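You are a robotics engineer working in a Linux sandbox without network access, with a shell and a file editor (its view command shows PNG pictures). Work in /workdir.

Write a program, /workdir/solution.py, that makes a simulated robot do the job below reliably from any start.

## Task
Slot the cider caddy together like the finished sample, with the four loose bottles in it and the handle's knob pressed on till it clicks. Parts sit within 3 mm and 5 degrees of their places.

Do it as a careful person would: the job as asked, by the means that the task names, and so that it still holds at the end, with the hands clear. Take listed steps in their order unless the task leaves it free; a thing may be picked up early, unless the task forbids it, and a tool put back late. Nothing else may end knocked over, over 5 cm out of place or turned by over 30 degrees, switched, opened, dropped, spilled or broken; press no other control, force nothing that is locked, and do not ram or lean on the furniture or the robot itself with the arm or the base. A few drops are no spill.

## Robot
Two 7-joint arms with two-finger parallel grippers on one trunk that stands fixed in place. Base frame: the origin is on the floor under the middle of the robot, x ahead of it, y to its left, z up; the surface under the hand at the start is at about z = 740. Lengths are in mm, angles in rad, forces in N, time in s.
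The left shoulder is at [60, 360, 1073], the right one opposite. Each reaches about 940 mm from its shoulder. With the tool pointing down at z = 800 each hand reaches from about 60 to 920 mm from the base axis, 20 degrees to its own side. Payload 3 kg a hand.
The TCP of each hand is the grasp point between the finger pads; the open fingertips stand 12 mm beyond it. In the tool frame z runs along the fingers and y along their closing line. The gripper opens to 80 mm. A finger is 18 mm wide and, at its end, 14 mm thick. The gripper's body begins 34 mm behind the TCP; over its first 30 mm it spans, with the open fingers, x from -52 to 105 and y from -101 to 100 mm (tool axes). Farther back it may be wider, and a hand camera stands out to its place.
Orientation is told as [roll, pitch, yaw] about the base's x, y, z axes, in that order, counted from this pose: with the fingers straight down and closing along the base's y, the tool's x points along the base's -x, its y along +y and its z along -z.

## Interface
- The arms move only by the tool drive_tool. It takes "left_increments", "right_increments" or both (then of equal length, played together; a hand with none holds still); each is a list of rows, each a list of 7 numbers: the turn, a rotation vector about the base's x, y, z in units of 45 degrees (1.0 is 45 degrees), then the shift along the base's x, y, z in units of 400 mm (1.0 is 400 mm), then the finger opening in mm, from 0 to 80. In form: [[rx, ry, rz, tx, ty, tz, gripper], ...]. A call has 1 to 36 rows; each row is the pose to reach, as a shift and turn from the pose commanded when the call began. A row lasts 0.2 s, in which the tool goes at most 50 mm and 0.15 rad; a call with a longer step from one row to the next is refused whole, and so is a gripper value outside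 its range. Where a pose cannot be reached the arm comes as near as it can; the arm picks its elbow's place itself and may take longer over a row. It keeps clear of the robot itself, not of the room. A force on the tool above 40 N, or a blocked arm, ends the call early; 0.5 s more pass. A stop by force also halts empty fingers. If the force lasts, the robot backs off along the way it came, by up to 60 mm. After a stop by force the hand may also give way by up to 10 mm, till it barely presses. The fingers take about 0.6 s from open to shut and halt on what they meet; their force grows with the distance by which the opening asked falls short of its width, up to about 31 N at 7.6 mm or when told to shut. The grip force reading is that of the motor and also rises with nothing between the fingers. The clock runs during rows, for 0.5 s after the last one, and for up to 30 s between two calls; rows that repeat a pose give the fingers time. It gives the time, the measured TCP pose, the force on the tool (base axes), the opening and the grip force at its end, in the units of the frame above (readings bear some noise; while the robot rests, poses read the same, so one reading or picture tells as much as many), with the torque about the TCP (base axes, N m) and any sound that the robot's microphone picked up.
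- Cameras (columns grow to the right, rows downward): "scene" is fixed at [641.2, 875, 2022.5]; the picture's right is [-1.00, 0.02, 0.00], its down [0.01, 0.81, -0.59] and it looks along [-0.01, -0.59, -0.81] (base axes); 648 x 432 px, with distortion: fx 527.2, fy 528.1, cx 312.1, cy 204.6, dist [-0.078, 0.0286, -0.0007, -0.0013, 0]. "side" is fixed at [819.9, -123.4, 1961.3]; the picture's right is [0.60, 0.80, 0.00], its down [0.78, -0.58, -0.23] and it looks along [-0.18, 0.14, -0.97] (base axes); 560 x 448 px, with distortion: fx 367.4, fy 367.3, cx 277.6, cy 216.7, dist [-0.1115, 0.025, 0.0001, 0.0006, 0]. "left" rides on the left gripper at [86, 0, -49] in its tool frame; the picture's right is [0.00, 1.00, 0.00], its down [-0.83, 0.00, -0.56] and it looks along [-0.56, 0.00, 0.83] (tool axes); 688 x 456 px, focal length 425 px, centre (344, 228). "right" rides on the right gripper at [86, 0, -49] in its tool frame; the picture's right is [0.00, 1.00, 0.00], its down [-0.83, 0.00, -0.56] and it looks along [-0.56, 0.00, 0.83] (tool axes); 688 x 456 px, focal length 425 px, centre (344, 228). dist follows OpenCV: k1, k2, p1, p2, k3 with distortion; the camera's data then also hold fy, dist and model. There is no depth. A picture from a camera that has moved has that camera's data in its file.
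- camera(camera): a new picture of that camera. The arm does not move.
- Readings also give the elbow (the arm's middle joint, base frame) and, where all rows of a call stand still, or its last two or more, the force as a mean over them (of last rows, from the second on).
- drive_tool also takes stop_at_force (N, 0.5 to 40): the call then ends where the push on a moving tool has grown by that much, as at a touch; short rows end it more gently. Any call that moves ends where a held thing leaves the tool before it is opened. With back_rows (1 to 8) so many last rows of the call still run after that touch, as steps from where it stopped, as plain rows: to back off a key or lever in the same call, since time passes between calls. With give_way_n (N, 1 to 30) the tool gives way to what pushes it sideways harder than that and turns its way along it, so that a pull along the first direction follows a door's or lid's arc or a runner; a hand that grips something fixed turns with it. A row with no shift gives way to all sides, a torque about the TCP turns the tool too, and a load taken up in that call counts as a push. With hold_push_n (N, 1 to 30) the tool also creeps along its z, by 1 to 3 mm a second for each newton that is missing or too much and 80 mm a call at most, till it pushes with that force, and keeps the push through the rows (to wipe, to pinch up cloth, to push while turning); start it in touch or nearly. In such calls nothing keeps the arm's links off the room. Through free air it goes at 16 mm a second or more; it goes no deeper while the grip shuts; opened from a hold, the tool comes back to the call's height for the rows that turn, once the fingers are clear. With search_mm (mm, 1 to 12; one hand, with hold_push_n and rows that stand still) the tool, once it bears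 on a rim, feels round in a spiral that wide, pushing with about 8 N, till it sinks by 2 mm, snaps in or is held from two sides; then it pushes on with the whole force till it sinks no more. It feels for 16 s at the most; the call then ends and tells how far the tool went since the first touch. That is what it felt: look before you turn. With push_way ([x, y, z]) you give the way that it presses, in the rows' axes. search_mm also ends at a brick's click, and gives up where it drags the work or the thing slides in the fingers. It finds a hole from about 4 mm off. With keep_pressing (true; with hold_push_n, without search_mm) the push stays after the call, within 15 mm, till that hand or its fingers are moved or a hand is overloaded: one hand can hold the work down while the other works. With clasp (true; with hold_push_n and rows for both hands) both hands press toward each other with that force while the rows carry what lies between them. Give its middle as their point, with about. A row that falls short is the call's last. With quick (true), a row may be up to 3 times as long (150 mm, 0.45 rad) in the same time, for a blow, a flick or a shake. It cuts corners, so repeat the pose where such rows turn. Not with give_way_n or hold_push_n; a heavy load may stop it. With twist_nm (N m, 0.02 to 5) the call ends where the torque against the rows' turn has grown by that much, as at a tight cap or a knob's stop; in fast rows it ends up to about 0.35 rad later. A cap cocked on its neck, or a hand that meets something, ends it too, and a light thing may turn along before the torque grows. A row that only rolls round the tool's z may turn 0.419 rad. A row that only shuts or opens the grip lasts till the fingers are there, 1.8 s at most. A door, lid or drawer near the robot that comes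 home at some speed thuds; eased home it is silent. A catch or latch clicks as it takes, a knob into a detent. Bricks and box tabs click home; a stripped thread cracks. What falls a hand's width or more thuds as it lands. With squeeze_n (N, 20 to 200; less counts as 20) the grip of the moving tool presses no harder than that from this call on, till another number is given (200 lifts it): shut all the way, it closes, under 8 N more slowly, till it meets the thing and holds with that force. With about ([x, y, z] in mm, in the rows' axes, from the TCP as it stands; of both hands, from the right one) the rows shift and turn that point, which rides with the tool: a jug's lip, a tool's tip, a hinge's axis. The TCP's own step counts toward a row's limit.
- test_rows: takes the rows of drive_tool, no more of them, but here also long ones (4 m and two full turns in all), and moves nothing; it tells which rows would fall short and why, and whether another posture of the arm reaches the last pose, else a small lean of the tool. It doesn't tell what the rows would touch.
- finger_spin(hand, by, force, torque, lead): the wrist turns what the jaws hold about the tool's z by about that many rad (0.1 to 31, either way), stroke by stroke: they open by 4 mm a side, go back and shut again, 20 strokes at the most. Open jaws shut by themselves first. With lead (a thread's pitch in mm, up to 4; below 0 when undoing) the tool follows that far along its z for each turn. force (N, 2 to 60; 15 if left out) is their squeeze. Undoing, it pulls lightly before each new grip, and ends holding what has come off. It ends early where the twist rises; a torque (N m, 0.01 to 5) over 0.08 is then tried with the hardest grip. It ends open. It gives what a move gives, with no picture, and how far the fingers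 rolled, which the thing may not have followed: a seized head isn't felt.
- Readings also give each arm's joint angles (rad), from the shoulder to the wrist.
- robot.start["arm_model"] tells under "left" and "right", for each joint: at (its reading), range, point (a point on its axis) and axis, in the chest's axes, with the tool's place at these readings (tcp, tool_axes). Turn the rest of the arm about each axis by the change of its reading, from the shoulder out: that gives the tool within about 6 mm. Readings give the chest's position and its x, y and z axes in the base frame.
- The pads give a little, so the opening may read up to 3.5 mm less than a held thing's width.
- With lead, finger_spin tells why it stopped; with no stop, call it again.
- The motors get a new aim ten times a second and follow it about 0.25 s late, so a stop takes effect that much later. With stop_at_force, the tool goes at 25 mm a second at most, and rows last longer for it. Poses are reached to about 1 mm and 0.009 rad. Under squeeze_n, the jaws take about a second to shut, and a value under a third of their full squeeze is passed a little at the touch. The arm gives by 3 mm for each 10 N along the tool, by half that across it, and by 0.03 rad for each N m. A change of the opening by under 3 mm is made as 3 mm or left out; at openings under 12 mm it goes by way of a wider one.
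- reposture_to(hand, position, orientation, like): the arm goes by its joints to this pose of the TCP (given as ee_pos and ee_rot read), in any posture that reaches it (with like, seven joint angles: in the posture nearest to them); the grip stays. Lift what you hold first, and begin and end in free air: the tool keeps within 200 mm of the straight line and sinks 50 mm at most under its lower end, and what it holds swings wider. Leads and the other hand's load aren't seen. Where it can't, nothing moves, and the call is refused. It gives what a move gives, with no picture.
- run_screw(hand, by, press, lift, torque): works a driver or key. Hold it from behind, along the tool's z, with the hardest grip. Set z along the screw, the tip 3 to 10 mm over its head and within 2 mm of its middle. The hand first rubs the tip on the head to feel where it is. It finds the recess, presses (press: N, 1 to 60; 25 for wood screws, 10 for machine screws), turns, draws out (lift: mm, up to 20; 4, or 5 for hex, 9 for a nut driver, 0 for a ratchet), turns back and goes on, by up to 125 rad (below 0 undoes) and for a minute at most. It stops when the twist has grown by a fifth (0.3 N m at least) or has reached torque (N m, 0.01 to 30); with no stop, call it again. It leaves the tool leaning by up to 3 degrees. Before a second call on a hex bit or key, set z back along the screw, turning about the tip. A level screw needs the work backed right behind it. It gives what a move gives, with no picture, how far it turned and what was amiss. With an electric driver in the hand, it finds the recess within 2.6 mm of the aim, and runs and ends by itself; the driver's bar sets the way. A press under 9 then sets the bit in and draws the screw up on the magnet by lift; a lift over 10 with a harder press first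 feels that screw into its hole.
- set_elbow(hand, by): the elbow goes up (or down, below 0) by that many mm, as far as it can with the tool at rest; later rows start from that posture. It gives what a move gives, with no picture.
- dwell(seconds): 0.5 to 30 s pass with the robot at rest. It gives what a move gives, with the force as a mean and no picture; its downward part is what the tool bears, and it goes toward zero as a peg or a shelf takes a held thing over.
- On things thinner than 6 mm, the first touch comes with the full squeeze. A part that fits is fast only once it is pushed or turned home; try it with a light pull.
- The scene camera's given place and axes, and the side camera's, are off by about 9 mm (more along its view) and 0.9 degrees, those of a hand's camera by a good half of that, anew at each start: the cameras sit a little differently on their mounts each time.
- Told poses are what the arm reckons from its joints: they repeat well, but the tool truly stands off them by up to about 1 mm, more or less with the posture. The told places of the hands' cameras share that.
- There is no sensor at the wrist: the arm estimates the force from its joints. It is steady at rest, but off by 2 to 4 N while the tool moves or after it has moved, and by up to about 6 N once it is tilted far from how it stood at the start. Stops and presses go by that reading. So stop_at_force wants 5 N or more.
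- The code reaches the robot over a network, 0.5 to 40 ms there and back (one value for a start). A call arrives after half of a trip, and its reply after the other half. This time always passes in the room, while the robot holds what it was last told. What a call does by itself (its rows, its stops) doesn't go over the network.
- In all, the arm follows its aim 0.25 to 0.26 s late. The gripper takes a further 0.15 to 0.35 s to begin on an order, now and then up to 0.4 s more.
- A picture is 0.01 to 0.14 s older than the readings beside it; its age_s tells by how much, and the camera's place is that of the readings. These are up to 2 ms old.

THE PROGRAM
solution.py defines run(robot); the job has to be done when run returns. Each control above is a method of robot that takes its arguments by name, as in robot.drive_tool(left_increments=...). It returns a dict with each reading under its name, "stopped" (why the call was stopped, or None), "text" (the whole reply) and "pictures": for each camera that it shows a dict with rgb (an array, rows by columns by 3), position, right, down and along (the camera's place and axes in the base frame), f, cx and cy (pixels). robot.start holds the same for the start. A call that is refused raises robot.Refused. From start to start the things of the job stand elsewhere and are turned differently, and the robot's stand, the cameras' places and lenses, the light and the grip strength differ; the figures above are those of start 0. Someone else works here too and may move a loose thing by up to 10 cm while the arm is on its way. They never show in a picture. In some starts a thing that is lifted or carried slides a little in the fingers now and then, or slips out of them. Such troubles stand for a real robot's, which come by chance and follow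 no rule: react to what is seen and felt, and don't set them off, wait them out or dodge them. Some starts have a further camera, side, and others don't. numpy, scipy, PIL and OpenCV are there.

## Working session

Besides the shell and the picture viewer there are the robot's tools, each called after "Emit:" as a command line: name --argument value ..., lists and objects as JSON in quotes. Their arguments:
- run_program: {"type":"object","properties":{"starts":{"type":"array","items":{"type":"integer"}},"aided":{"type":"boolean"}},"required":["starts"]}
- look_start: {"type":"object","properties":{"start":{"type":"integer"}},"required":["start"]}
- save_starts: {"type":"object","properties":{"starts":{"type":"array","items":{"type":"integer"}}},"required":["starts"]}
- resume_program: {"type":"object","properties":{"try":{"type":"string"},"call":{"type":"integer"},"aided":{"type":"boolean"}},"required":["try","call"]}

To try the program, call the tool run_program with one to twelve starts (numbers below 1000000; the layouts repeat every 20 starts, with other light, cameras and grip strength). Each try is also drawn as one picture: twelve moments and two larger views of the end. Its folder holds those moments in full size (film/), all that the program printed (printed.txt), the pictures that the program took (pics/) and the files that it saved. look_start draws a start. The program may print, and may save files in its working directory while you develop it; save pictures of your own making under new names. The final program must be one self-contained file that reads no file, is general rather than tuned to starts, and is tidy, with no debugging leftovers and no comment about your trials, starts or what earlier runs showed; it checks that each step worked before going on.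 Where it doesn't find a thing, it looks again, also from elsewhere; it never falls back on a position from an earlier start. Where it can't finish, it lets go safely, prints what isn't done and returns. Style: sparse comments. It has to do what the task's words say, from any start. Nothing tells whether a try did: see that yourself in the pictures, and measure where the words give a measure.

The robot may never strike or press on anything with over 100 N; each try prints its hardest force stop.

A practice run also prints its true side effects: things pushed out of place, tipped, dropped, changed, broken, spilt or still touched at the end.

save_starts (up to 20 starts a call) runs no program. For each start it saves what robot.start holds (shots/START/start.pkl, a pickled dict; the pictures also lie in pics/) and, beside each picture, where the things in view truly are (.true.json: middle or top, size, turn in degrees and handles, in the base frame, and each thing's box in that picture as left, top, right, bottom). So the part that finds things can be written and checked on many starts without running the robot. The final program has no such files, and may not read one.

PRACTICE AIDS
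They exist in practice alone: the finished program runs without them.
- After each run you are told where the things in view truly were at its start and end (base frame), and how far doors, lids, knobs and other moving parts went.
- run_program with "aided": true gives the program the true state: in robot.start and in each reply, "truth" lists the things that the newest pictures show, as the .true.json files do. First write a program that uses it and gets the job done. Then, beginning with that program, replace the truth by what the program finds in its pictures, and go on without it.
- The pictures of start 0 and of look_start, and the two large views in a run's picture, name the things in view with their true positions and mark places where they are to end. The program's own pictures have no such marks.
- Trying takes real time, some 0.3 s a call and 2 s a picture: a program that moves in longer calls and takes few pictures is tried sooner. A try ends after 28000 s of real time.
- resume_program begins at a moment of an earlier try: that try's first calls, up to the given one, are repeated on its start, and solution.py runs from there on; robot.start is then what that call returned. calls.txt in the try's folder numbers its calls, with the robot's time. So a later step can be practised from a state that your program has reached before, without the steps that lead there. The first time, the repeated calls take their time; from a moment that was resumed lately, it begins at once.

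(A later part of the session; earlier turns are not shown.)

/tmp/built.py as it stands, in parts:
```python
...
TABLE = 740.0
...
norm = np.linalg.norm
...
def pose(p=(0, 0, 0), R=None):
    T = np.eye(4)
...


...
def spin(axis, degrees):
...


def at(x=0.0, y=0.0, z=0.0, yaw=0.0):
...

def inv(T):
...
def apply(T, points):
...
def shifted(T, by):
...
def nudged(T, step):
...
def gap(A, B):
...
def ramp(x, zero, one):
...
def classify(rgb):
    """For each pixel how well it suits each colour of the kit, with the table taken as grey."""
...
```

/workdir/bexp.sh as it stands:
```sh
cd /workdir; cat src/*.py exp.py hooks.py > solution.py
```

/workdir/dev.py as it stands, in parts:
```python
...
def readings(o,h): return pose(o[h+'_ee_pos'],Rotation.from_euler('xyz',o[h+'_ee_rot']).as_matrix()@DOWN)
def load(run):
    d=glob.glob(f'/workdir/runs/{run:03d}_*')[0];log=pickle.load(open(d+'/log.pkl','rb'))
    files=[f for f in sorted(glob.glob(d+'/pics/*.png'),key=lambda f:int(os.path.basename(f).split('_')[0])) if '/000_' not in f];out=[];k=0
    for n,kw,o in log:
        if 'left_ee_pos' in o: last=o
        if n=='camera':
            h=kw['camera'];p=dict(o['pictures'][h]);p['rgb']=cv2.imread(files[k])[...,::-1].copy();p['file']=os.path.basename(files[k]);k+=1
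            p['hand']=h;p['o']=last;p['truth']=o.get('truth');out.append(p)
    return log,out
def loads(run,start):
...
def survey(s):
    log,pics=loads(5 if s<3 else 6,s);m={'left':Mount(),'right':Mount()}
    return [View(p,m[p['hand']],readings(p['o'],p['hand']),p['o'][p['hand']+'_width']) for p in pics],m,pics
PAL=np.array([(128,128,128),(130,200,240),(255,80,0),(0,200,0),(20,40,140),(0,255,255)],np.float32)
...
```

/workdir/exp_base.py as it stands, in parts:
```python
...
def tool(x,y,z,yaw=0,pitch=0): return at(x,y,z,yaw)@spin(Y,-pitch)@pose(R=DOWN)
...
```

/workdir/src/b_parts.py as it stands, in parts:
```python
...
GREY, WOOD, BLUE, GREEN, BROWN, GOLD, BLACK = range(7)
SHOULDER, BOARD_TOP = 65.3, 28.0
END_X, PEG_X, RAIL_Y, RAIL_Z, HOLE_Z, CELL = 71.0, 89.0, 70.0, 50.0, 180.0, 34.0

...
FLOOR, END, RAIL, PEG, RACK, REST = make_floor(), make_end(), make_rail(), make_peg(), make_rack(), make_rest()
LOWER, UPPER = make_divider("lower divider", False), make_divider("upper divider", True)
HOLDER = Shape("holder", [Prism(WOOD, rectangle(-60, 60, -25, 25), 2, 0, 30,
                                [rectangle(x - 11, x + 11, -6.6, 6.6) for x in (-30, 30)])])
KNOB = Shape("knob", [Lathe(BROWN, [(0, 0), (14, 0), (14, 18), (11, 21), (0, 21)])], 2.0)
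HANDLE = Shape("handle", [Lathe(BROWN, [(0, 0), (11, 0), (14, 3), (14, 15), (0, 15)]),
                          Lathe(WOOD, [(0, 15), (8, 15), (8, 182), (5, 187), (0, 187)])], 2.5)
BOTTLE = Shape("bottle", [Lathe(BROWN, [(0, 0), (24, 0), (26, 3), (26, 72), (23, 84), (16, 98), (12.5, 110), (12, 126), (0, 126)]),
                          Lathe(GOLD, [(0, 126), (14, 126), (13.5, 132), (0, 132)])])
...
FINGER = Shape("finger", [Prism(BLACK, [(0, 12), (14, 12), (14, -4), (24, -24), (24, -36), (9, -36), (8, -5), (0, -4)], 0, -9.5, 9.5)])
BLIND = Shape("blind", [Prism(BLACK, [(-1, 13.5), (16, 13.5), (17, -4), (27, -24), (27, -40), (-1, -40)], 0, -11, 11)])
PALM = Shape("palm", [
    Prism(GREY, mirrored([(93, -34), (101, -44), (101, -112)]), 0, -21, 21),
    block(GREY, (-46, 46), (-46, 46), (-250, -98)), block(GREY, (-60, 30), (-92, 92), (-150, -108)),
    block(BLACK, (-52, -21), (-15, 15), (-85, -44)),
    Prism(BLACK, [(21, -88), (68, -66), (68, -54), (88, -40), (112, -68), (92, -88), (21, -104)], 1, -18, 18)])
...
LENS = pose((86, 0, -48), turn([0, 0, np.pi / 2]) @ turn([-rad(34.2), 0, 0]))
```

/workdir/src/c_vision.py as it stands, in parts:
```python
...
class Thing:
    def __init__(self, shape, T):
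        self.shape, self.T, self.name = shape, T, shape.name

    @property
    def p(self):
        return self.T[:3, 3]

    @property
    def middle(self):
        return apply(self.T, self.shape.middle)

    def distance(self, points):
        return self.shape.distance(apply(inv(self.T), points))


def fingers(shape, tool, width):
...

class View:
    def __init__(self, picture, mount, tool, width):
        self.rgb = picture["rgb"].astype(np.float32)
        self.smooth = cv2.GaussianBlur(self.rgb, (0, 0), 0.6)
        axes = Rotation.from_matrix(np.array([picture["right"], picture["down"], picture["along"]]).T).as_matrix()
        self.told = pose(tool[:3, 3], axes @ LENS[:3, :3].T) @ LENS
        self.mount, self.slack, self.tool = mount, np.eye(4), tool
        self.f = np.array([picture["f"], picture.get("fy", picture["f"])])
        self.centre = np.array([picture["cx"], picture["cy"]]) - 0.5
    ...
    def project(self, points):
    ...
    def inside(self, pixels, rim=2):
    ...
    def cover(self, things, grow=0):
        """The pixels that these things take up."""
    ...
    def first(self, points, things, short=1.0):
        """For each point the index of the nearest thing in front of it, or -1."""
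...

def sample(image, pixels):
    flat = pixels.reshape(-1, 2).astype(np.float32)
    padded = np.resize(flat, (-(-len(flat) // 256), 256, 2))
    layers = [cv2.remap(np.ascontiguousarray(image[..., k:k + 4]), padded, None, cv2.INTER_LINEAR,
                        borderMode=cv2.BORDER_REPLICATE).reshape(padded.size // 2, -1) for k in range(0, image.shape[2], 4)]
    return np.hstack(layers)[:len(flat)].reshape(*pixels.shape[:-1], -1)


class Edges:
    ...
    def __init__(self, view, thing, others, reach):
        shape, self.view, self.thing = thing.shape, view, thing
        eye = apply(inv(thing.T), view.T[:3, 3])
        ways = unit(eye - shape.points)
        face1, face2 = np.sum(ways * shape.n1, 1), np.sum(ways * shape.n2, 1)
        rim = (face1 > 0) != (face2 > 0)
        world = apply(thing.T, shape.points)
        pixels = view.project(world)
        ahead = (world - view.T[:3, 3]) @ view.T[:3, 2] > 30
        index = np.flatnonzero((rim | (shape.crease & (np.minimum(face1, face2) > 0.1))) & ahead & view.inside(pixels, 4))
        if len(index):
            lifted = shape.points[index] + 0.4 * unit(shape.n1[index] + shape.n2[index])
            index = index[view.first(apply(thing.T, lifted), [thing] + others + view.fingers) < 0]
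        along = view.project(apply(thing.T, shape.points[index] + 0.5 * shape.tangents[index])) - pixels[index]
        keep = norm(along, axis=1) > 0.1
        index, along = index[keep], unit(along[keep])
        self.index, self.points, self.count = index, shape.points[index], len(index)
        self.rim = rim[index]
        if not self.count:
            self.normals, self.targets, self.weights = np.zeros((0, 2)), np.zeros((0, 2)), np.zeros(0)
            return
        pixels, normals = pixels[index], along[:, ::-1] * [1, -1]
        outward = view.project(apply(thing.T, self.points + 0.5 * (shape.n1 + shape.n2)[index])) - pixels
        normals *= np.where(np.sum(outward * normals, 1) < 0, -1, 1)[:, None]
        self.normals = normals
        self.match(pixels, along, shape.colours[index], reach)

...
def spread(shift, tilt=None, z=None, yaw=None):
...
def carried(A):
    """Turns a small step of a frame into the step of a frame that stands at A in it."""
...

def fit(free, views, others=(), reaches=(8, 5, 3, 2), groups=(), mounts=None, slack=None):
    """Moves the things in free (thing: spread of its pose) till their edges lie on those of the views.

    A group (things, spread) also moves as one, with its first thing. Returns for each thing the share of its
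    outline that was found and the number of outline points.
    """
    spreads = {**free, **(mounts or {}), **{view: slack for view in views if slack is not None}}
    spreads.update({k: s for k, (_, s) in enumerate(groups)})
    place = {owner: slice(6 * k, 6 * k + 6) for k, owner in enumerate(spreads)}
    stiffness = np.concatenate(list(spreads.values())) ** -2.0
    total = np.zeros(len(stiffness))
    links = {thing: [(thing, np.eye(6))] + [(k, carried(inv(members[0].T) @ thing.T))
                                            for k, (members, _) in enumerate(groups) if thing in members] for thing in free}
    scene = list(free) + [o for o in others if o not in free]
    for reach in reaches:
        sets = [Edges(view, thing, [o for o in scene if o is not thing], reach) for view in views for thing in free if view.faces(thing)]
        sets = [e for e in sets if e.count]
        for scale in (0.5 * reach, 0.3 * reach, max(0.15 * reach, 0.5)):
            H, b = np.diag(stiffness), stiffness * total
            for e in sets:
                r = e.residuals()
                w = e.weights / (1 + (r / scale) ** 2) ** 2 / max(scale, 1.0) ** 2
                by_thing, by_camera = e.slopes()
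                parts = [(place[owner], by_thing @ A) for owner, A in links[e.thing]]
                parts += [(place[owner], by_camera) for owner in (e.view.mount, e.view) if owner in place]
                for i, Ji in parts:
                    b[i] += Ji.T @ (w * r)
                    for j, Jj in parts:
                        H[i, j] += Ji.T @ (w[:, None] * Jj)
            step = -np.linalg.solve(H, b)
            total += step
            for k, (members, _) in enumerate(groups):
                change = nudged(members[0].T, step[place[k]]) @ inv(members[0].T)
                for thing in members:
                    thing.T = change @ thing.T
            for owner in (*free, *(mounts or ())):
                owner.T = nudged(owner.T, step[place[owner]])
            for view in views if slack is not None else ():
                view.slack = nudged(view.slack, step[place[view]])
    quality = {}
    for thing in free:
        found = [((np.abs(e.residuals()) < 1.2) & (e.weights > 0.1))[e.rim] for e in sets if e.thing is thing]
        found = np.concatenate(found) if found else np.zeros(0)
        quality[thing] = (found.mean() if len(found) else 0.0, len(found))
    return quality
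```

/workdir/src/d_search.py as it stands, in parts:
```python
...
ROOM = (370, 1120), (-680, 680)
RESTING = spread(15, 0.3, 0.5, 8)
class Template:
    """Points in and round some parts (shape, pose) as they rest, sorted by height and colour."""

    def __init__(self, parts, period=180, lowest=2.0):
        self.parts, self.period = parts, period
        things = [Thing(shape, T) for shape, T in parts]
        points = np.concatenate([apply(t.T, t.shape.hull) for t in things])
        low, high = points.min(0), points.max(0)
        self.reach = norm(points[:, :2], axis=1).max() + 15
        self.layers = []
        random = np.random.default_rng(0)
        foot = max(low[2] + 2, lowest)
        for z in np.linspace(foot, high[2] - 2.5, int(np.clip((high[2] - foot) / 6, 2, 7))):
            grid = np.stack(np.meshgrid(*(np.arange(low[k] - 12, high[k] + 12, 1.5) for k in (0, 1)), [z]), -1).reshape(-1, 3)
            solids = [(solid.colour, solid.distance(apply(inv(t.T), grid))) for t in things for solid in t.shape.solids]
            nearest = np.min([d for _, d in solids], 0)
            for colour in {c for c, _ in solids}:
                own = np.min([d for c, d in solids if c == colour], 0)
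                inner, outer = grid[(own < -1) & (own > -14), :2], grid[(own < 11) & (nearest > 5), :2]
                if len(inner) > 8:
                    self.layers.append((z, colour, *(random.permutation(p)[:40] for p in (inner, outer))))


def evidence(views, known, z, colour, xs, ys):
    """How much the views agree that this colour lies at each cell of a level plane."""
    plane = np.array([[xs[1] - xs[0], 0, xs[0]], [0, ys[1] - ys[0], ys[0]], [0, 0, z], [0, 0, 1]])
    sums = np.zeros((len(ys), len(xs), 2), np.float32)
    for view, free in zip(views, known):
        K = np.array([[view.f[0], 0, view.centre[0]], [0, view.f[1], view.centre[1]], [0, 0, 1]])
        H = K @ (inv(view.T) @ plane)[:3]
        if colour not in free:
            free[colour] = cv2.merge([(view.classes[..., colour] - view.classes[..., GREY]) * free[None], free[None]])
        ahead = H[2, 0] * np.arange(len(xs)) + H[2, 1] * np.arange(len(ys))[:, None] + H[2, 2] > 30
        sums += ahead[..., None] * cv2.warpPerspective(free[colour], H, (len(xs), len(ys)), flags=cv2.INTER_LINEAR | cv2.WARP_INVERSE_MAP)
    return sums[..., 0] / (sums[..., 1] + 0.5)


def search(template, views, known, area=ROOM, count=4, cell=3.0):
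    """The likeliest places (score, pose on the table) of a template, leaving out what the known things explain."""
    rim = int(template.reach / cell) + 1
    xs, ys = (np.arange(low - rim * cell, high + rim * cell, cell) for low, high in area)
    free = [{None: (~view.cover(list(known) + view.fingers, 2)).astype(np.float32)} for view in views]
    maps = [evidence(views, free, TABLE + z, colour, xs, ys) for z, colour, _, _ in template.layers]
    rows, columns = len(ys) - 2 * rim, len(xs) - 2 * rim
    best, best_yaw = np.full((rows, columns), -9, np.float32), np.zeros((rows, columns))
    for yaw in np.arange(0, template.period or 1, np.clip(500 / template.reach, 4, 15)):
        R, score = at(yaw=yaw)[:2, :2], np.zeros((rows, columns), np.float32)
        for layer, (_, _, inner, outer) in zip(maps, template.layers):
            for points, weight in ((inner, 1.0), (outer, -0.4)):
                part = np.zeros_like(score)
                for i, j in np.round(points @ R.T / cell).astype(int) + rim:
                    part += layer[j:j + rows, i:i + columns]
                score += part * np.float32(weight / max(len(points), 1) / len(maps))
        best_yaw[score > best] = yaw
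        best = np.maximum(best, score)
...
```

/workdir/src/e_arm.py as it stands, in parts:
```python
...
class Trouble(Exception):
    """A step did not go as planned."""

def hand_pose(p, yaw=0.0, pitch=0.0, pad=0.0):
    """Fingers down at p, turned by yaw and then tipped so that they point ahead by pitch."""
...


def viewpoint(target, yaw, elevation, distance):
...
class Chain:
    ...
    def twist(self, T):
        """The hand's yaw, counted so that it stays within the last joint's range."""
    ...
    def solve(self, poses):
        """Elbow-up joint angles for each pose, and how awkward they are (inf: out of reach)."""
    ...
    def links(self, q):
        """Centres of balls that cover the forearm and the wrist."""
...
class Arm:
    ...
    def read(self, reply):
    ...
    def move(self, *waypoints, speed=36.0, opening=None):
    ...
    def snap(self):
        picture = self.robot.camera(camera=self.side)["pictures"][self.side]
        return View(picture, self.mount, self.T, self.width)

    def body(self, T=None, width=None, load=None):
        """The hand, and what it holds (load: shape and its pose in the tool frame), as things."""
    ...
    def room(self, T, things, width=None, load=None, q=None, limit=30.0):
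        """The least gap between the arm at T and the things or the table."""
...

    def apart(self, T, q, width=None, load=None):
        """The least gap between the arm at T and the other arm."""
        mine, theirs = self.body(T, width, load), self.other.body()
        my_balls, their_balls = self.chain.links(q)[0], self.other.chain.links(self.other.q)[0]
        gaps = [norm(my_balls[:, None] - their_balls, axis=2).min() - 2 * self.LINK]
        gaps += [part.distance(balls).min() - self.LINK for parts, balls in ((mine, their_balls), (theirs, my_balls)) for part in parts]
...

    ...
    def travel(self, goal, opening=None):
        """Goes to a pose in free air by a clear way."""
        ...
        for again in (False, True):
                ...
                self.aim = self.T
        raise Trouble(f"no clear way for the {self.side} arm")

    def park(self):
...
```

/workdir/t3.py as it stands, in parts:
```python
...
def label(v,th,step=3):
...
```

View /workdir/v/m.png

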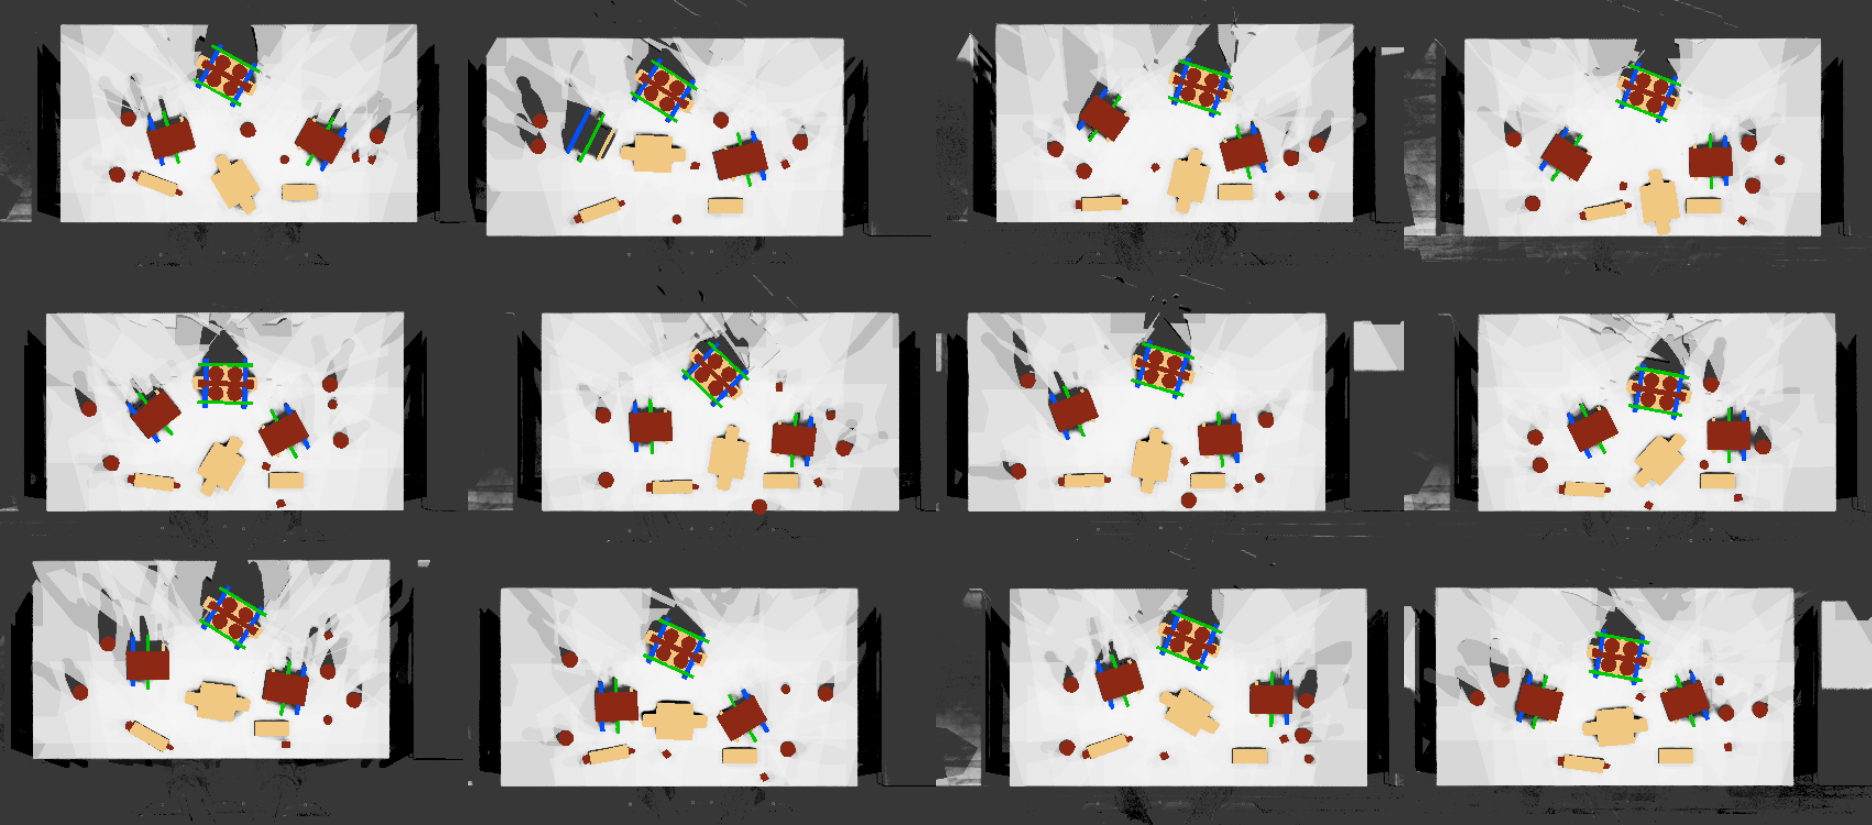

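```bash
cd /workdir
python - <<'EOF'
p='src/c_vision.py';s=open(p).read()
i=s.index('class View:');j=s.index('    @property\n    def T(self)')
s=s[:i]+'''class Eye:
    """A hand's camera with the tool at some pose; hands are the parts of the robot that it may see."""

    def __init__(self, tool, mount, hands):
        self.told, self.mount, self.slack, self.hands = tool @ LENS, mount, np.eye(4), hands
        self.f, self.centre, self.size = np.array([425.0, 425.0]), np.array([343.5, 227.5]), np.array([688, 456])

'''+s[j:]
s=s.replace('''def sample(image''','''class View(Eye):
    def __init__(self, picture, tool, mount, hands):
        axes = Rotation.from_matrix(np.array([picture["right"], picture["down"], picture["along"]]).T).as_matrix()
        super().__init__(pose(tool[:3, 3], axes @ LENS[:3, :3].T), mount, hands)
        self.smooth = cv2.GaussianBlur(picture["rgb"].astype(np.float32), (0, 0), 0.6)
        self.classes = classify(self.smooth)
        self.f = np.array([picture["f"], picture.get("fy", picture["f"])])
        self.centre = np.array([picture["cx"], picture["cy"]]) - 0.5
        self.size = np.array(self.smooth.shape[1::-1])


def sample(image''')
s=s.replace("others + view.fingers","others + view.hands")
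s=s.replace('''def fit(free, views, others=(), reaches=(8, 5, 3, 2), groups=(), mounts=None, slack=None):''','''def fit(free, views, others=(), reaches=(8, 5, 3, 2), groups=(), mounts=(), slack=None):''')
s=s.replace('''    A group (things, spread) also moves as one, with its first thing. Returns for each thing the share of its
    outline that was found and the number of outline points.''','''    A group (things, frame, spread) also moves as one; slack (view: spread) lets single pictures shift.
    Returns for each thing the share of its outline that was found and the number of outline points.''')
s=s.replace('''    spreads = {**free, **(mounts or {}), **{view: slack for view in views if slack is not None}}
    spreads.update({k: s for k, (_, s) in enumerate(groups)})
''','''    spreads = {**free, **{mount: spread(6, 0.6, 9) for mount in mounts}, **(slack or {}), **{k: g[2] for k, g in enumerate(groups)}}
    for view in slack or ():
        view.slack = np.eye(4)
''')
s=s.replace('''[(k, carried(inv(members[0].T) @ thing.T))
                                            for k, (members, _) in enumerate(groups) if thing in members]''','''[(k, carried(inv(frame) @ thing.T))
                                            for k, (members, frame, _) in enumerate(groups) if thing in members]''')
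s=s.replace("/ max(scale, 1.0) ** 2\n","/ max(scale, 1.0) ** 2 * min(1.0, 100 / e.count)\n")
s=s.replace('''            for k, (members, _) in enumerate(groups):
                change = nudged(members[0].T, step[place[k]]) @ inv(members[0].T)''','''            for k, (members, frame, _) in enumerate(groups):
                change = nudged(frame, step[place[k]]) @ inv(frame)''')
s=s.replace("(*free, *(mounts or ()))","(*free, *mounts)").replace("for view in views if slack is not None else ():","for view in slack or ():")
open(p,'w').write(s)
p='src/d_search.py';s=open(p).read()
s=s.replace("view.fingers","view.hands")
open(p,'w').write(s)
p='src/e_arm.py';s=open(p).read()
s=s.replace("return View(picture, self.mount, self.T, self.width)","return View(picture, self.T, self.mount, fingers(BLIND, self.T, self.width) + self.other.body()[:3])")
open(p,'w').write(s)
p='dev.py';s=open(p).read()
s=s.replace("View(p,m[p['hand']],readings(p['o'],p['hand']),p['o'][p['hand']+'_width'])","mkview(p,m[p['hand']])")
s+='''
def mkview(p,mount):
    h=p['hand'];o='left' if h=='right' else 'right';T=readings(p['o'],h);U=readings(p['o'],o)
    v=View(p,T,mount,fingers(BLIND,T,p['o'][h+'_width'])+[Thing(PALM,U)]+fingers(FINGER,U,p['o'][o+'_width']));v.rgb=p['rgb'];v.tool=T;v.file=p['file'];return v
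'''
open(p,'w').write(s)
EOF
cat > src/f_bench.py <<'EOF'


# ---------------------------------------------------------------- the table and what stands on it

ASSEMBLED = (
    [(FLOOR, at())] + [(END, at(s * END_X, 0, 0, 90)) for s in (1, -1)] + [(RAIL, at(0, s * RAIL_Y, RAIL_Z)) for s in (1, -1)]
    + [(LOWER, at(z=BOARD_TOP)), (UPPER, at(z=BOARD_TOP, yaw=90))] + [(PEG, at(s * PEG_X, 0, 2, 90)) for s in (1, -1)]
    + [(BOTTLE, at(s * CELL, t * CELL, BOARD_TOP)) for s in (1, -1) for t in (1, -1)]
    + [(HANDLE, at(END_X + 21, 0, HOLE_Z) @ spin(Y, -90)), (KNOB, at(-END_X - 6, 0, HOLE_Z) @ spin(Y, -90))])
STOPS = [((600, 440), 0, 75, 480), ((660, 430), 60, 58, 500), ((820, 470), 0, 55, 520), ((760, 430), -70, 62, 500),
         ((900, 220), -25, 62, 470), ((820, 60), -15, 55, 520), ((590, 60), 0, 75, 480), ((620, 0), -90, 55, 500),
         ((620, 200), -150, 72, 480)]
MORE_STOPS = [((520, 480), 110, 65, 470), ((640, 560), 30, 70, 470), ((880, 420), 15, 70, 430), ((760, 250), 0, 80, 450),
              ((540, 250), -60, 70, 460)]
FIXED = spread(0.01, 0.01)
SLACK = spread(0.5, 0.05)


def racked(divider):
    return [(RACK, at()), (divider, at(0, -55, 8)), (RAIL, at(z=8)), (END, at(0, 55, 8))]


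def merit(quality, things):
    """The share of these things' outlines that was found; thin evidence counts for less."""
    return sum(quality[t][0] * quality[t][1] for t in things) / (sum(quality[t][1] for t in things) + 12)


class Bench:
    def __init__(self, robot):
        self.things = []
        self.arms = self.left, self.right = Arm(robot, "left", self.things), Arm(robot, "right", self.things)
        self.left.other, self.right.other = self.right, self.left
        self.sample, self.outline = [], None

    def loose(self, shape):
        return [t for t in self.things if t.shape is shape and t not in self.sample]

    def tour(self, stops):
        views = []
        for arm in self.arms:
            arm.other.park()
            for (x, y), yaw, elevation, distance in stops:
                try:
                    arm.travel(viewpoint((x, y * arm.sign, TABLE), yaw * arm.sign, elevation, distance), 80)
                except NoWay:
                    continue
                views.append(arm.snap())
            arm.park()
        return views

    def best_match(self, templates, views, area=ROOM, count=3, but=()):
        """Searches for the templates; returns (merit, things) of the likeliest place."""
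        known = [t for t in self.things if t not in but]
        places = [(score, template, T) for template in templates for score, T in search(template, views, known, area, count)]
        places.sort(key=lambda place: -place[0])
        best = 0.0, 0.0, []
        for score, template, T in places[:count]:
            if score < places[0][0] - 0.2:
                break
            for yaw in (0, 90) if template.parts[0][0] is PEG else (0,):
                things = [Thing(shape, T @ at(yaw=yaw) @ local) for shape, local in template.parts]
                seen = [t for t in things if len(things) < 5 or t.shape in (END, RAIL)]
                quality = fit({t: template.play for t in seen}, views, known + things, (12, 7, 4, 2), [(things, T, RESTING)])
                best = max(best, (merit(quality, seen) + score, merit(quality, seen), things), key=lambda b: b[0])
        return best[1:]

    def calibrate(self, views, reaches):
        things = [t for shape in (FLOOR, END, RAIL, HOLDER) for t in self.loose(shape)]
        free = {t: RESTING if t.shape in (FLOOR, HOLDER) else spread(3, 2, 0.5) for t in things}
        return fit(free, views, self.things, reaches, mounts=[arm.mount for arm in self.arms], slack={v: SLACK for v in views})

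    def survey(self):
        """Finds every part, and learns from them how the two cameras sit."""
        for arm in self.arms:
            arm.move(shifted(arm.T, Z * max(0, 1100 - arm.T[2, 3])))
        views = self.tour(STOPS)
        spare = [MORE_STOPS]
        places = search(Template([(FLOOR, at())], lowest=20), views, [])
        self.things += [Thing(FLOOR, T) for _, T in places[:1]]
        if not self.things or merit(self.calibrate(views, (18, 12, 8, 5, 3, 2)), self.things) < 0.5:
            raise Trouble("the caddy's floor was not found")
        self.sample = self.best_match([Template(ASSEMBLED, lowest=40)], views)[1]
        self.things += self.sample
        wanted = [("rack", [Template(racked(divider), 360, 16, spread(1, 1.5, 0.3))]) for divider in (LOWER, UPPER)]
        wanted += [("peg holder", [Template([(HOLDER, at())], lowest=12)]),
                   ("handle", [Template([(REST, at()), (HANDLE, at(93.5, 0, 24) @ spin(Y, -90))], 360, 18, spread(2, 1, 2))])]
        wanted += [(shape.name, [standing(shape)]) for shape in (BOTTLE,) * 4 + (PEG, PEG, KNOB)]
        for name, templates in wanted:
            share, things = self.best_match(templates, views)
            if share < 0.4 and spare:
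                views += self.tour(spare.pop())
                share, things = self.best_match(templates, views)
            if share < 0.3:
                raise Trouble(f"a {name} was not found")
            self.things += things
        self.sort_dividers(views)
        self.outline = table_outline(views, self.things)
        for arm in self.arms:
            close = []
            for _ in range(3):
                close.append(self.glance(arm, self.loose(FLOOR), 230, unlike=close))
            views += close
            arm.park()
        self.calibrate(views, (4, 2, 2))

    def sort_dividers(self, views):
        """Tells the two dividers apart by where their slots open."""
        pair = self.loose(LOWER) + self.loose(UPPER)
        shares = []
        for divider in pair:
            trials = [Thing(shape, divider.T) for shape in (LOWER, UPPER)]
            others = [t for t in self.things if t is not divider]
            lower, upper = (fit({t: spread(1, 1)}, views, others, (2,))[t][0] for t in trials)
            shares.append(lower - upper)
        for divider, shape in zip(pair if shares[0] > shares[1] else pair[::-1], (LOWER, UPPER)):
            divider.shape = shape

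    def outlooks(self, arm, focus, distance, facing=None, unlike=(), keep_off=()):
        """Tool poses from which this arm's camera shows the things in focus well, the best first."""
        points = np.concatenate([apply(t.T, t.shape.hull[::max(1, len(t.shape.hull) // 24)]) for t in focus])
        target = (points.min(0) + points.max(0)) / 2
        poses = [viewpoint(target, yaw, elevation, distance * farther)
                 for yaw in range(-180, 180, 20) for elevation in (32, 46, 60, 76) for farther in (1, 1.3, 1.7)]
        q, cost = arm.chain.solve(poses)
        for k, T in enumerate(poses):
            eye = T @ LENS
            cost[k] += 1.5 * (norm(eye[:3, 3] - target) / distance - 1) + gap(arm.T, T)[0] / 1000 + abs(arm.chain.twist(T) - arm.chain.twist(arm.T)) / 300
            cost[k] += sum(4 * ramp(eye[:3, 2] @ view.T[:3, 2], 0.4, 1) for view in unlike)
            cost[k] += 0 if facing is None else 2.5 * (1 - abs(eye[:3, 2] @ facing))
        things = [t for t in self.things if t is not arm.held]
        others = [t for t in things if t not in focus] + arm.other.body()[:3]
        good = []
        for k in np.argsort(cost)[:np.isfinite(cost).sum()]:
            if len(good) > 2 and cost[k] > sorted(good)[2][0]:
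                break
            eye = Eye(poses[k], arm.mount, fingers(BLIND, poses[k], 80))
            seen = np.mean(eye.inside(eye.project(points), 10) & (eye.first(points, others + eye.hands, 3) < 0))
            if len(good) > 2 and cost[k] + 6 * (1 - seen) > sorted(good)[2][0]:
                continue
            if (seen > 0.3 and arm.room(poses[k], things, 80, q=q[k], limit=36) > 35 and arm.apart(poses[k], q[k], 80) > 50
                    and all(arm.apart(poses[k], q[k], 80, their=state) > 50 for state in keep_off)):
                good.append((cost[k] + 6 * (1 - seen), k))
        return [poses[k] for _, k in sorted(good)]

    def glance(self, arm, focus, distance, **wishes):
        for T in self.outlooks(arm, focus, distance, **wishes):
            try:
                arm.travel(T, 80)
            except NoWay:
                continue
            return arm.snap()
        raise NoWay(f"the {arm.side} camera cannot get a view of the {focus[0].name}")
EOF
python - <<'EOF'
p='/workdir/src/d_search.py';s=open(p).read()
s=s.replace('''    def __init__(self, parts, period=180, lowest=2.0):
        self.parts, self.period = parts, period
''','''    def __init__(self, parts, period=180, lowest=2.0, play=spread(0.01, 0.01)):
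        self.parts, self.period, self.play = parts, period, play
''')
s=s.replace('''def evidence(''','''def standing(shape):
    return Template([(shape, at())], 0 if shape.round else 180, {BOTTLE: 80, PEG: 20, FLOOR: 20}.get(shape, 6))


def unexplained(views, known):
    return [{None: (~view.cover(list(known) + view.hands, 2)).astype(np.float32)} for view in views]


def evidence(''')
s=s.replace("free = [{None: (~view.cover(list(known) + view.hands, 2)).astype(np.float32)} for view in views]","free = unexplained(views, known)")
s+='''

def table_outline(views, known):
    """The table top as a convex polygon."""
    xs, ys = np.arange(300, 1300, 4.0), np.arange(-800, 800, 4.0)
    grey = evidence(views, unexplained(views, known), TABLE, GOLD, xs, ys) < -0.45
    labels, _ = ndimage.label(ndimage.binary_opening(grey, iterations=4))
    rows, columns = np.nonzero(labels == np.argmax(np.bincount(labels.ravel())[1:]) + 1)
    return cv2.convexHull(np.c_[xs[columns], ys[rows]].astype(np.float32))[:, 0]
'''
open(p,'w').write(s)
p='/workdir/src/c_vision.py';s=open(p).read()
s=s.replace('''        self.shape, self.T, self.name = shape, T, shape.name

''','''        self.shape, self.T = shape, T

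    @property
    def name(self):
        return self.shape.name

''')
open(p,'w').write(s)
p='/workdir/src/e_arm.py';s=open(p).read()
s=s.replace('''def hand_pose(''','''class NoWay(Trouble):
    """An arm cannot get there; nothing has moved."""


def hand_pose(''')
s=s.replace('raise Trouble(f"no clear way','raise NoWay(f"no clear way')
s=s.replace('''    def apart(self, T, q, width=None, load=None):
        """The least gap between the arm at T and the other arm."""
        mine, theirs = self.body(T, width, load), self.other.body()
        my_balls, their_balls = self.chain.links(q)[0], self.other.chain.links(self.other.q)[0]
''','''    def apart(self, T, q, width=None, load=None, their=None):
        """The least gap between the arm at T and the other arm, as it stands or at their (pose, joint angles)."""
        their_T, their_q = their or (self.other.T, self.other.q)
        mine, theirs = self.body(T, width, load), self.other.body(their_T)
        my_balls, their_balls = self.chain.links(q)[0], self.other.chain.links(their_q)[0]
''')
open(p,'w').write(s)
p='/workdir/src/b_parts.py';s=open(p).read()
s=s.replace("= 71.0, 89.0, 70.0, 50.0, 180.0, 34.0","= 71.3, 88.6, 69.3, 50.0, 180.0, 34.6")
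open(p,'w').write(s)
EOF
cat > exp.py <<'EOF'
def run(robot):
    import pickle,time
    b=Bench(robot)
    t0=time.process_time()
    b.survey()
    print('cpu',time.process_time()-t0)
    pickle.dump(([(t.name,t.T) for t in b.things],{a.side:a.mount.T for a in b.arms},b.outline),open('world.pkl','wb'))
    for a in b.arms:
        close=[]
        for d in (170,200,230):
            try: close.append(b.glance(a,b.sample[5:7],d,unlike=close))
            except NoWay as e: print(e)
        p=b.sample[0].p+[0,0,88]
        for el in (70,80):
          for yaw in (-20*a.sign,):
            try: a.travel(viewpoint(p,yaw,el,230));a.snap()
            except NoWay as e: print(e)
        a.park()
EOF
sh bexp.sh; python -c "import solution"
```

```text
(no output)
```

Emit:
run_program --starts '[17]' --aided true

```text
start 17: the program crashed; ended at 115 s after 82 calls; force stops 0; side effects: none; picture: runs/007_start17/film.png
truly, at the start (base frame, mm): caddy floor middle [575.0, 40.0, 754.0], turned 176.0 degrees; caddy divider middle [811.0, 210.0, 778.0], turned 20.0 degrees; caddy divider middle [708.0, -176.0, 778.0], turned 7.0 degrees; caddy end middle [772.0, 313.0, 849.0], turned 20.0 degrees; locking peg middle [843.0, -326.0, 766.0], turned -22.0 degrees; caddy rail middle [791.0, 262.0, 773.0], turned 20.0 degrees; caddy end middle [723.0, -285.0, 849.0], turned 7.0 degrees; locking peg middle [618.0, -337.0, 766.0], turned 96.0 degrees; caddy rail middle [716.0, -230.0, 773.0], turned 7.0 degrees; pear cider bottle middle [640.0, 428.0, 806.0], turned -124.0 degrees; pear cider bottle middle [877.0, 452.0, 806.0], turned 110.0 degrees; pear cider bottle middle [852.0, -404.0, 806.0], turned -20.0 degrees; pear cider bottle middle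 [547.0, -371.0, 806.0], turned -166.0 degrees; caddy handle middle [589.0, 278.0, 764.0], turned -3.0 degrees; handle knob middle [493.0, -196.0, 751.0], turned -171.0 degrees; key holder middle [550.0, -190.0, 755.0], turned -90.0 degrees
truly, at the end (base frame, mm): caddy floor middle [575.0, 40.0, 754.0], turned 176.0 degrees; caddy divider middle [811.0, 210.0, 778.0], turned 20.0 degrees; caddy divider middle [708.0, -176.0, 778.0], turned 7.0 degrees; caddy end middle [772.0, 313.0, 849.0], turned 20.0 degrees; locking peg middle [843.0, -326.0, 766.0], turned -22.0 degrees; caddy rail middle [791.0, 262.0, 773.0], turned 20.0 degrees; caddy end middle [723.0, -285.0, 849.0], turned 7.0 degrees; locking peg middle [618.0, -337.0, 766.0], turned 96.0 degrees; caddy rail middle [716.0, -230.0, 773.0], turned 7.0 degrees; pear cider bottle middle [640.0, 428.0, 806.0], turned -124.0 degrees; pear cider bottle middle [877.0, 452.0, 806.0], turned 110.0 degrees; pear cider bottle middle [852.0, -404.0, 806.0], turned -20.0 degrees; pear cider bottle middle [547.0, -371.0, 806.0], turned -166.0 degrees; caddy handle middle [589.0, 278.0, 764.0], turned -3.0 degrees; handle knob middle [493.0, -196.0, 751.0], turned -171.0 degrees; finished sample middle [840.0, 23.0, 841.0], turned -98.0 degrees
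Traceback (most recent call last):
  File "solution.py", line 1115, in run
    try: _run(r)
         ~~~~^^^
  File "solution.py", line 1088, in run
    b.survey()
    ~~~~~~~~^^
  File "solution.py", line 1034, in survey
    arm.park()
    ~~~~~~~~^^
  File "solution.py", line 927, in park
    self.travel(self.home)
    ~~~~~~~~~~~^^^^^^^^^^^
  File "solution.py", line 923, in travel
    raise NoWay(f"no clear way for the {self.side} arm")
<run_path>.NoWay: no clear way for the left arm
```

```bash
cd /workdir && cat >> dev.py <<'EOF'
class End(BaseException): pass
class Replay:
    class Refused(Exception): pass
    def __init__(s,run,start,stop=None):
        s.log,pics=loads(run,start);s.pics=iter(pics);s.k=0;s.start=s.log[0][2];s.stop=stop;s.file=None
    def __getattr__(s,n):
        def f(**kw):
            s.k+=1
            if s.k>=len(s.log) or s.k==s.stop: raise End(f'log ends at {s.k}')
            m,_,o=s.log[s.k]
            if m!=n: raise End(f'diverged at {s.k}: {n} vs {m}')
            if o is None: raise s.Refused('x')
            if n=='camera':
                p=next(s.pics);s.file=p['file'];return {'pictures':{kw['camera']:p}}
            return o
        return f
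EOF
cat > hooks.py <<'EOF'


import pickle as _pk
class _Log:
    def __init__(s,r): s._r=r; s.start=r.start; s.Refused=r.Refused; s.log=[('start',{},s._slim(r.start))]
    def _slim(s,o): return {k:(v if k!='pictures' else {c:{a:b for a,b in p.items() if a!='rgb'} for c,p in v.items()}) for k,v in o.items()}
    def __getattr__(s,n):
        def f(**k):
            try: o=getattr(s._r,n)(**k)
            except s.Refused as e:
                s.log.append((n,dict(k,why=str(e)),None)); raise
            s.log.append((n,k,s._slim(o))); return o
        return f
_run=run
def run(robot):
    r=_Log(robot)
    try: _run(r)
    finally: _pk.dump(r.log,open('log.pkl','wb'))
EOF
sed -i "s/        if 'left_ee_pos' in o: last=o/        if o and 'left_ee_pos' in o: last=o/" dev.py
cat > t.py <<'EOF'
from dev import *
r=Replay(7,17);b=Bench(r)
try: b.survey()
except Trouble as e: print(e)
a=b.left;print(a.T,a.q,a.chain.solve([a.T]),a.chain.twist(a.T))
for n,k,o in r.log[-14:]: print(n,o.get('text','')[:400] if n=='test_rows' else o.get('left_joint angles'))
for t in b.things: print(t.name,t.p,end='; ') if t not in b.sample else 0
EOF
time python t.py
```

```text
no clear way for the left arm
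[[  0.93  -0.34  -0.16 637.3 ]
 [ -0.33  -0.94   0.06  15.7 ]
 [ -0.17   0.    -0.99 887.4 ]
 [  0.     0.     0.     1.  ]] [ 0.26  0.71  0.35  1.53 -0.21  1.11 -2.84] (array([[ 0.53,  0.67,  0.  ,  1.53,  0.04,  1.1 , -2.98]]), array([0.1])) -199.79129437914324
test_rows every row is in reach
drive_tool [-0.152, 0.935, 0.927, 1.501, -0.702, 1.257, -2.581]
camera None
test_rows left hand would fall short: row 27, 28, 29, 30 (row 27: joint 2, 7 at its end (1 is at the shoulder); short by 6.0 mm and 1.99 rad; another posture of the arm reaches the last pose)
test_rows left hand would fall short: row 28, 29, 30 (row 28: joint 2, 7 at its end (1 is at the shoulder); short by 12.0 mm and 1.885 rad; another posture of the arm reaches the last pose)
test_rows left hand would fall short: row 27, 28, 29, 30 (row 27: joint 2, 7 at its end (1 is at the shoulder); short by 10.0 mm and 1.693 rad; another posture of the arm reaches the last pose)
test_rows left hand would fall short: row 27, 28, 29, 30 (row 27: joint 2, 7 at its end (1 is at the shoulder); short by 10.0 mm and 1.676 rad; another posture of the arm reaches the last pose)
test_rows left hand would fall short: row 28, 29, 30 (row 28: joint 2, 7 at its end (1 is at the shoulder); short by 11.0 mm and 1.885 rad; another posture of the arm reaches the last pose)
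set_elbow [0.255, 0.707, 0.346, 1.529, -0.209, 1.115, -2.838]
test_rows left hand would fall short: row 27, 28, 29, 30 (row 27: joint 2, 7 at its end (1 is at the shoulder); short by 7.0 mm and 2.025 rad; another posture of the arm reaches the last pose)
test_rows left hand would fall short: row 28, 29, 30 (row 28: joint 2, 7 at its end (1 is at the shoulder); short by 12.0 mm and 1.902 rad; another posture of the arm reaches the last pose)
test_rows left hand would fall short: row 27, 28, 29, 30 (row 27: joint 2, 7 at its end (1 is at the shoulder); short by 10.0 mm and 1.693 rad; another posture of the arm reaches the last pose)
test_rows left hand would fall short: row 27, 28, 29, 30 (row 27: joint 2, 7 at its end (1 is at the shoulder); short by 10.0 mm and 1.693 rad; another posture of the arm reaches the last pose)
test_rows left hand would fall short: row 28, 29, 30 (row 28: joint 2, 7 at its end (1 is at the shoulder); short by 11.0 mm and 1.885 rad; another posture of the arm reaches the last pose)
floor [575.5   39.62 739.98]; rack [792.06 262.18 740.22]; lower divider [810.91 210.64 748.28]; rail [791.87 261.99 748.36]; end [772.75 313.79 748.44]; rack [ 716.09 -229.99  739.98]; upper divider [ 708.95 -175.43  748.43]; rail [ 716.1  -230.07  748.33]; end [ 723.09 -284.71  747.89]; holder [ 550.25 -189.96  739.75]; rest [590.38 277.29 739.52]; handle [593.48 371.07 763.68]; bottle [ 852.43 -404.24  739.84]; bottle [877.05 453.07 740.04]; bottle [ 546.79 -370.64  739.84]; bottle [639.01 429.45 740.02]; peg [ 618.14 -336.7   739.78]; peg [ 843.7  -326.39  740.06]; knob [ 492.91 -196.49  739.82]; 
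real	0m25.504s
user	0m26.642s
sys	0m1.195s
```

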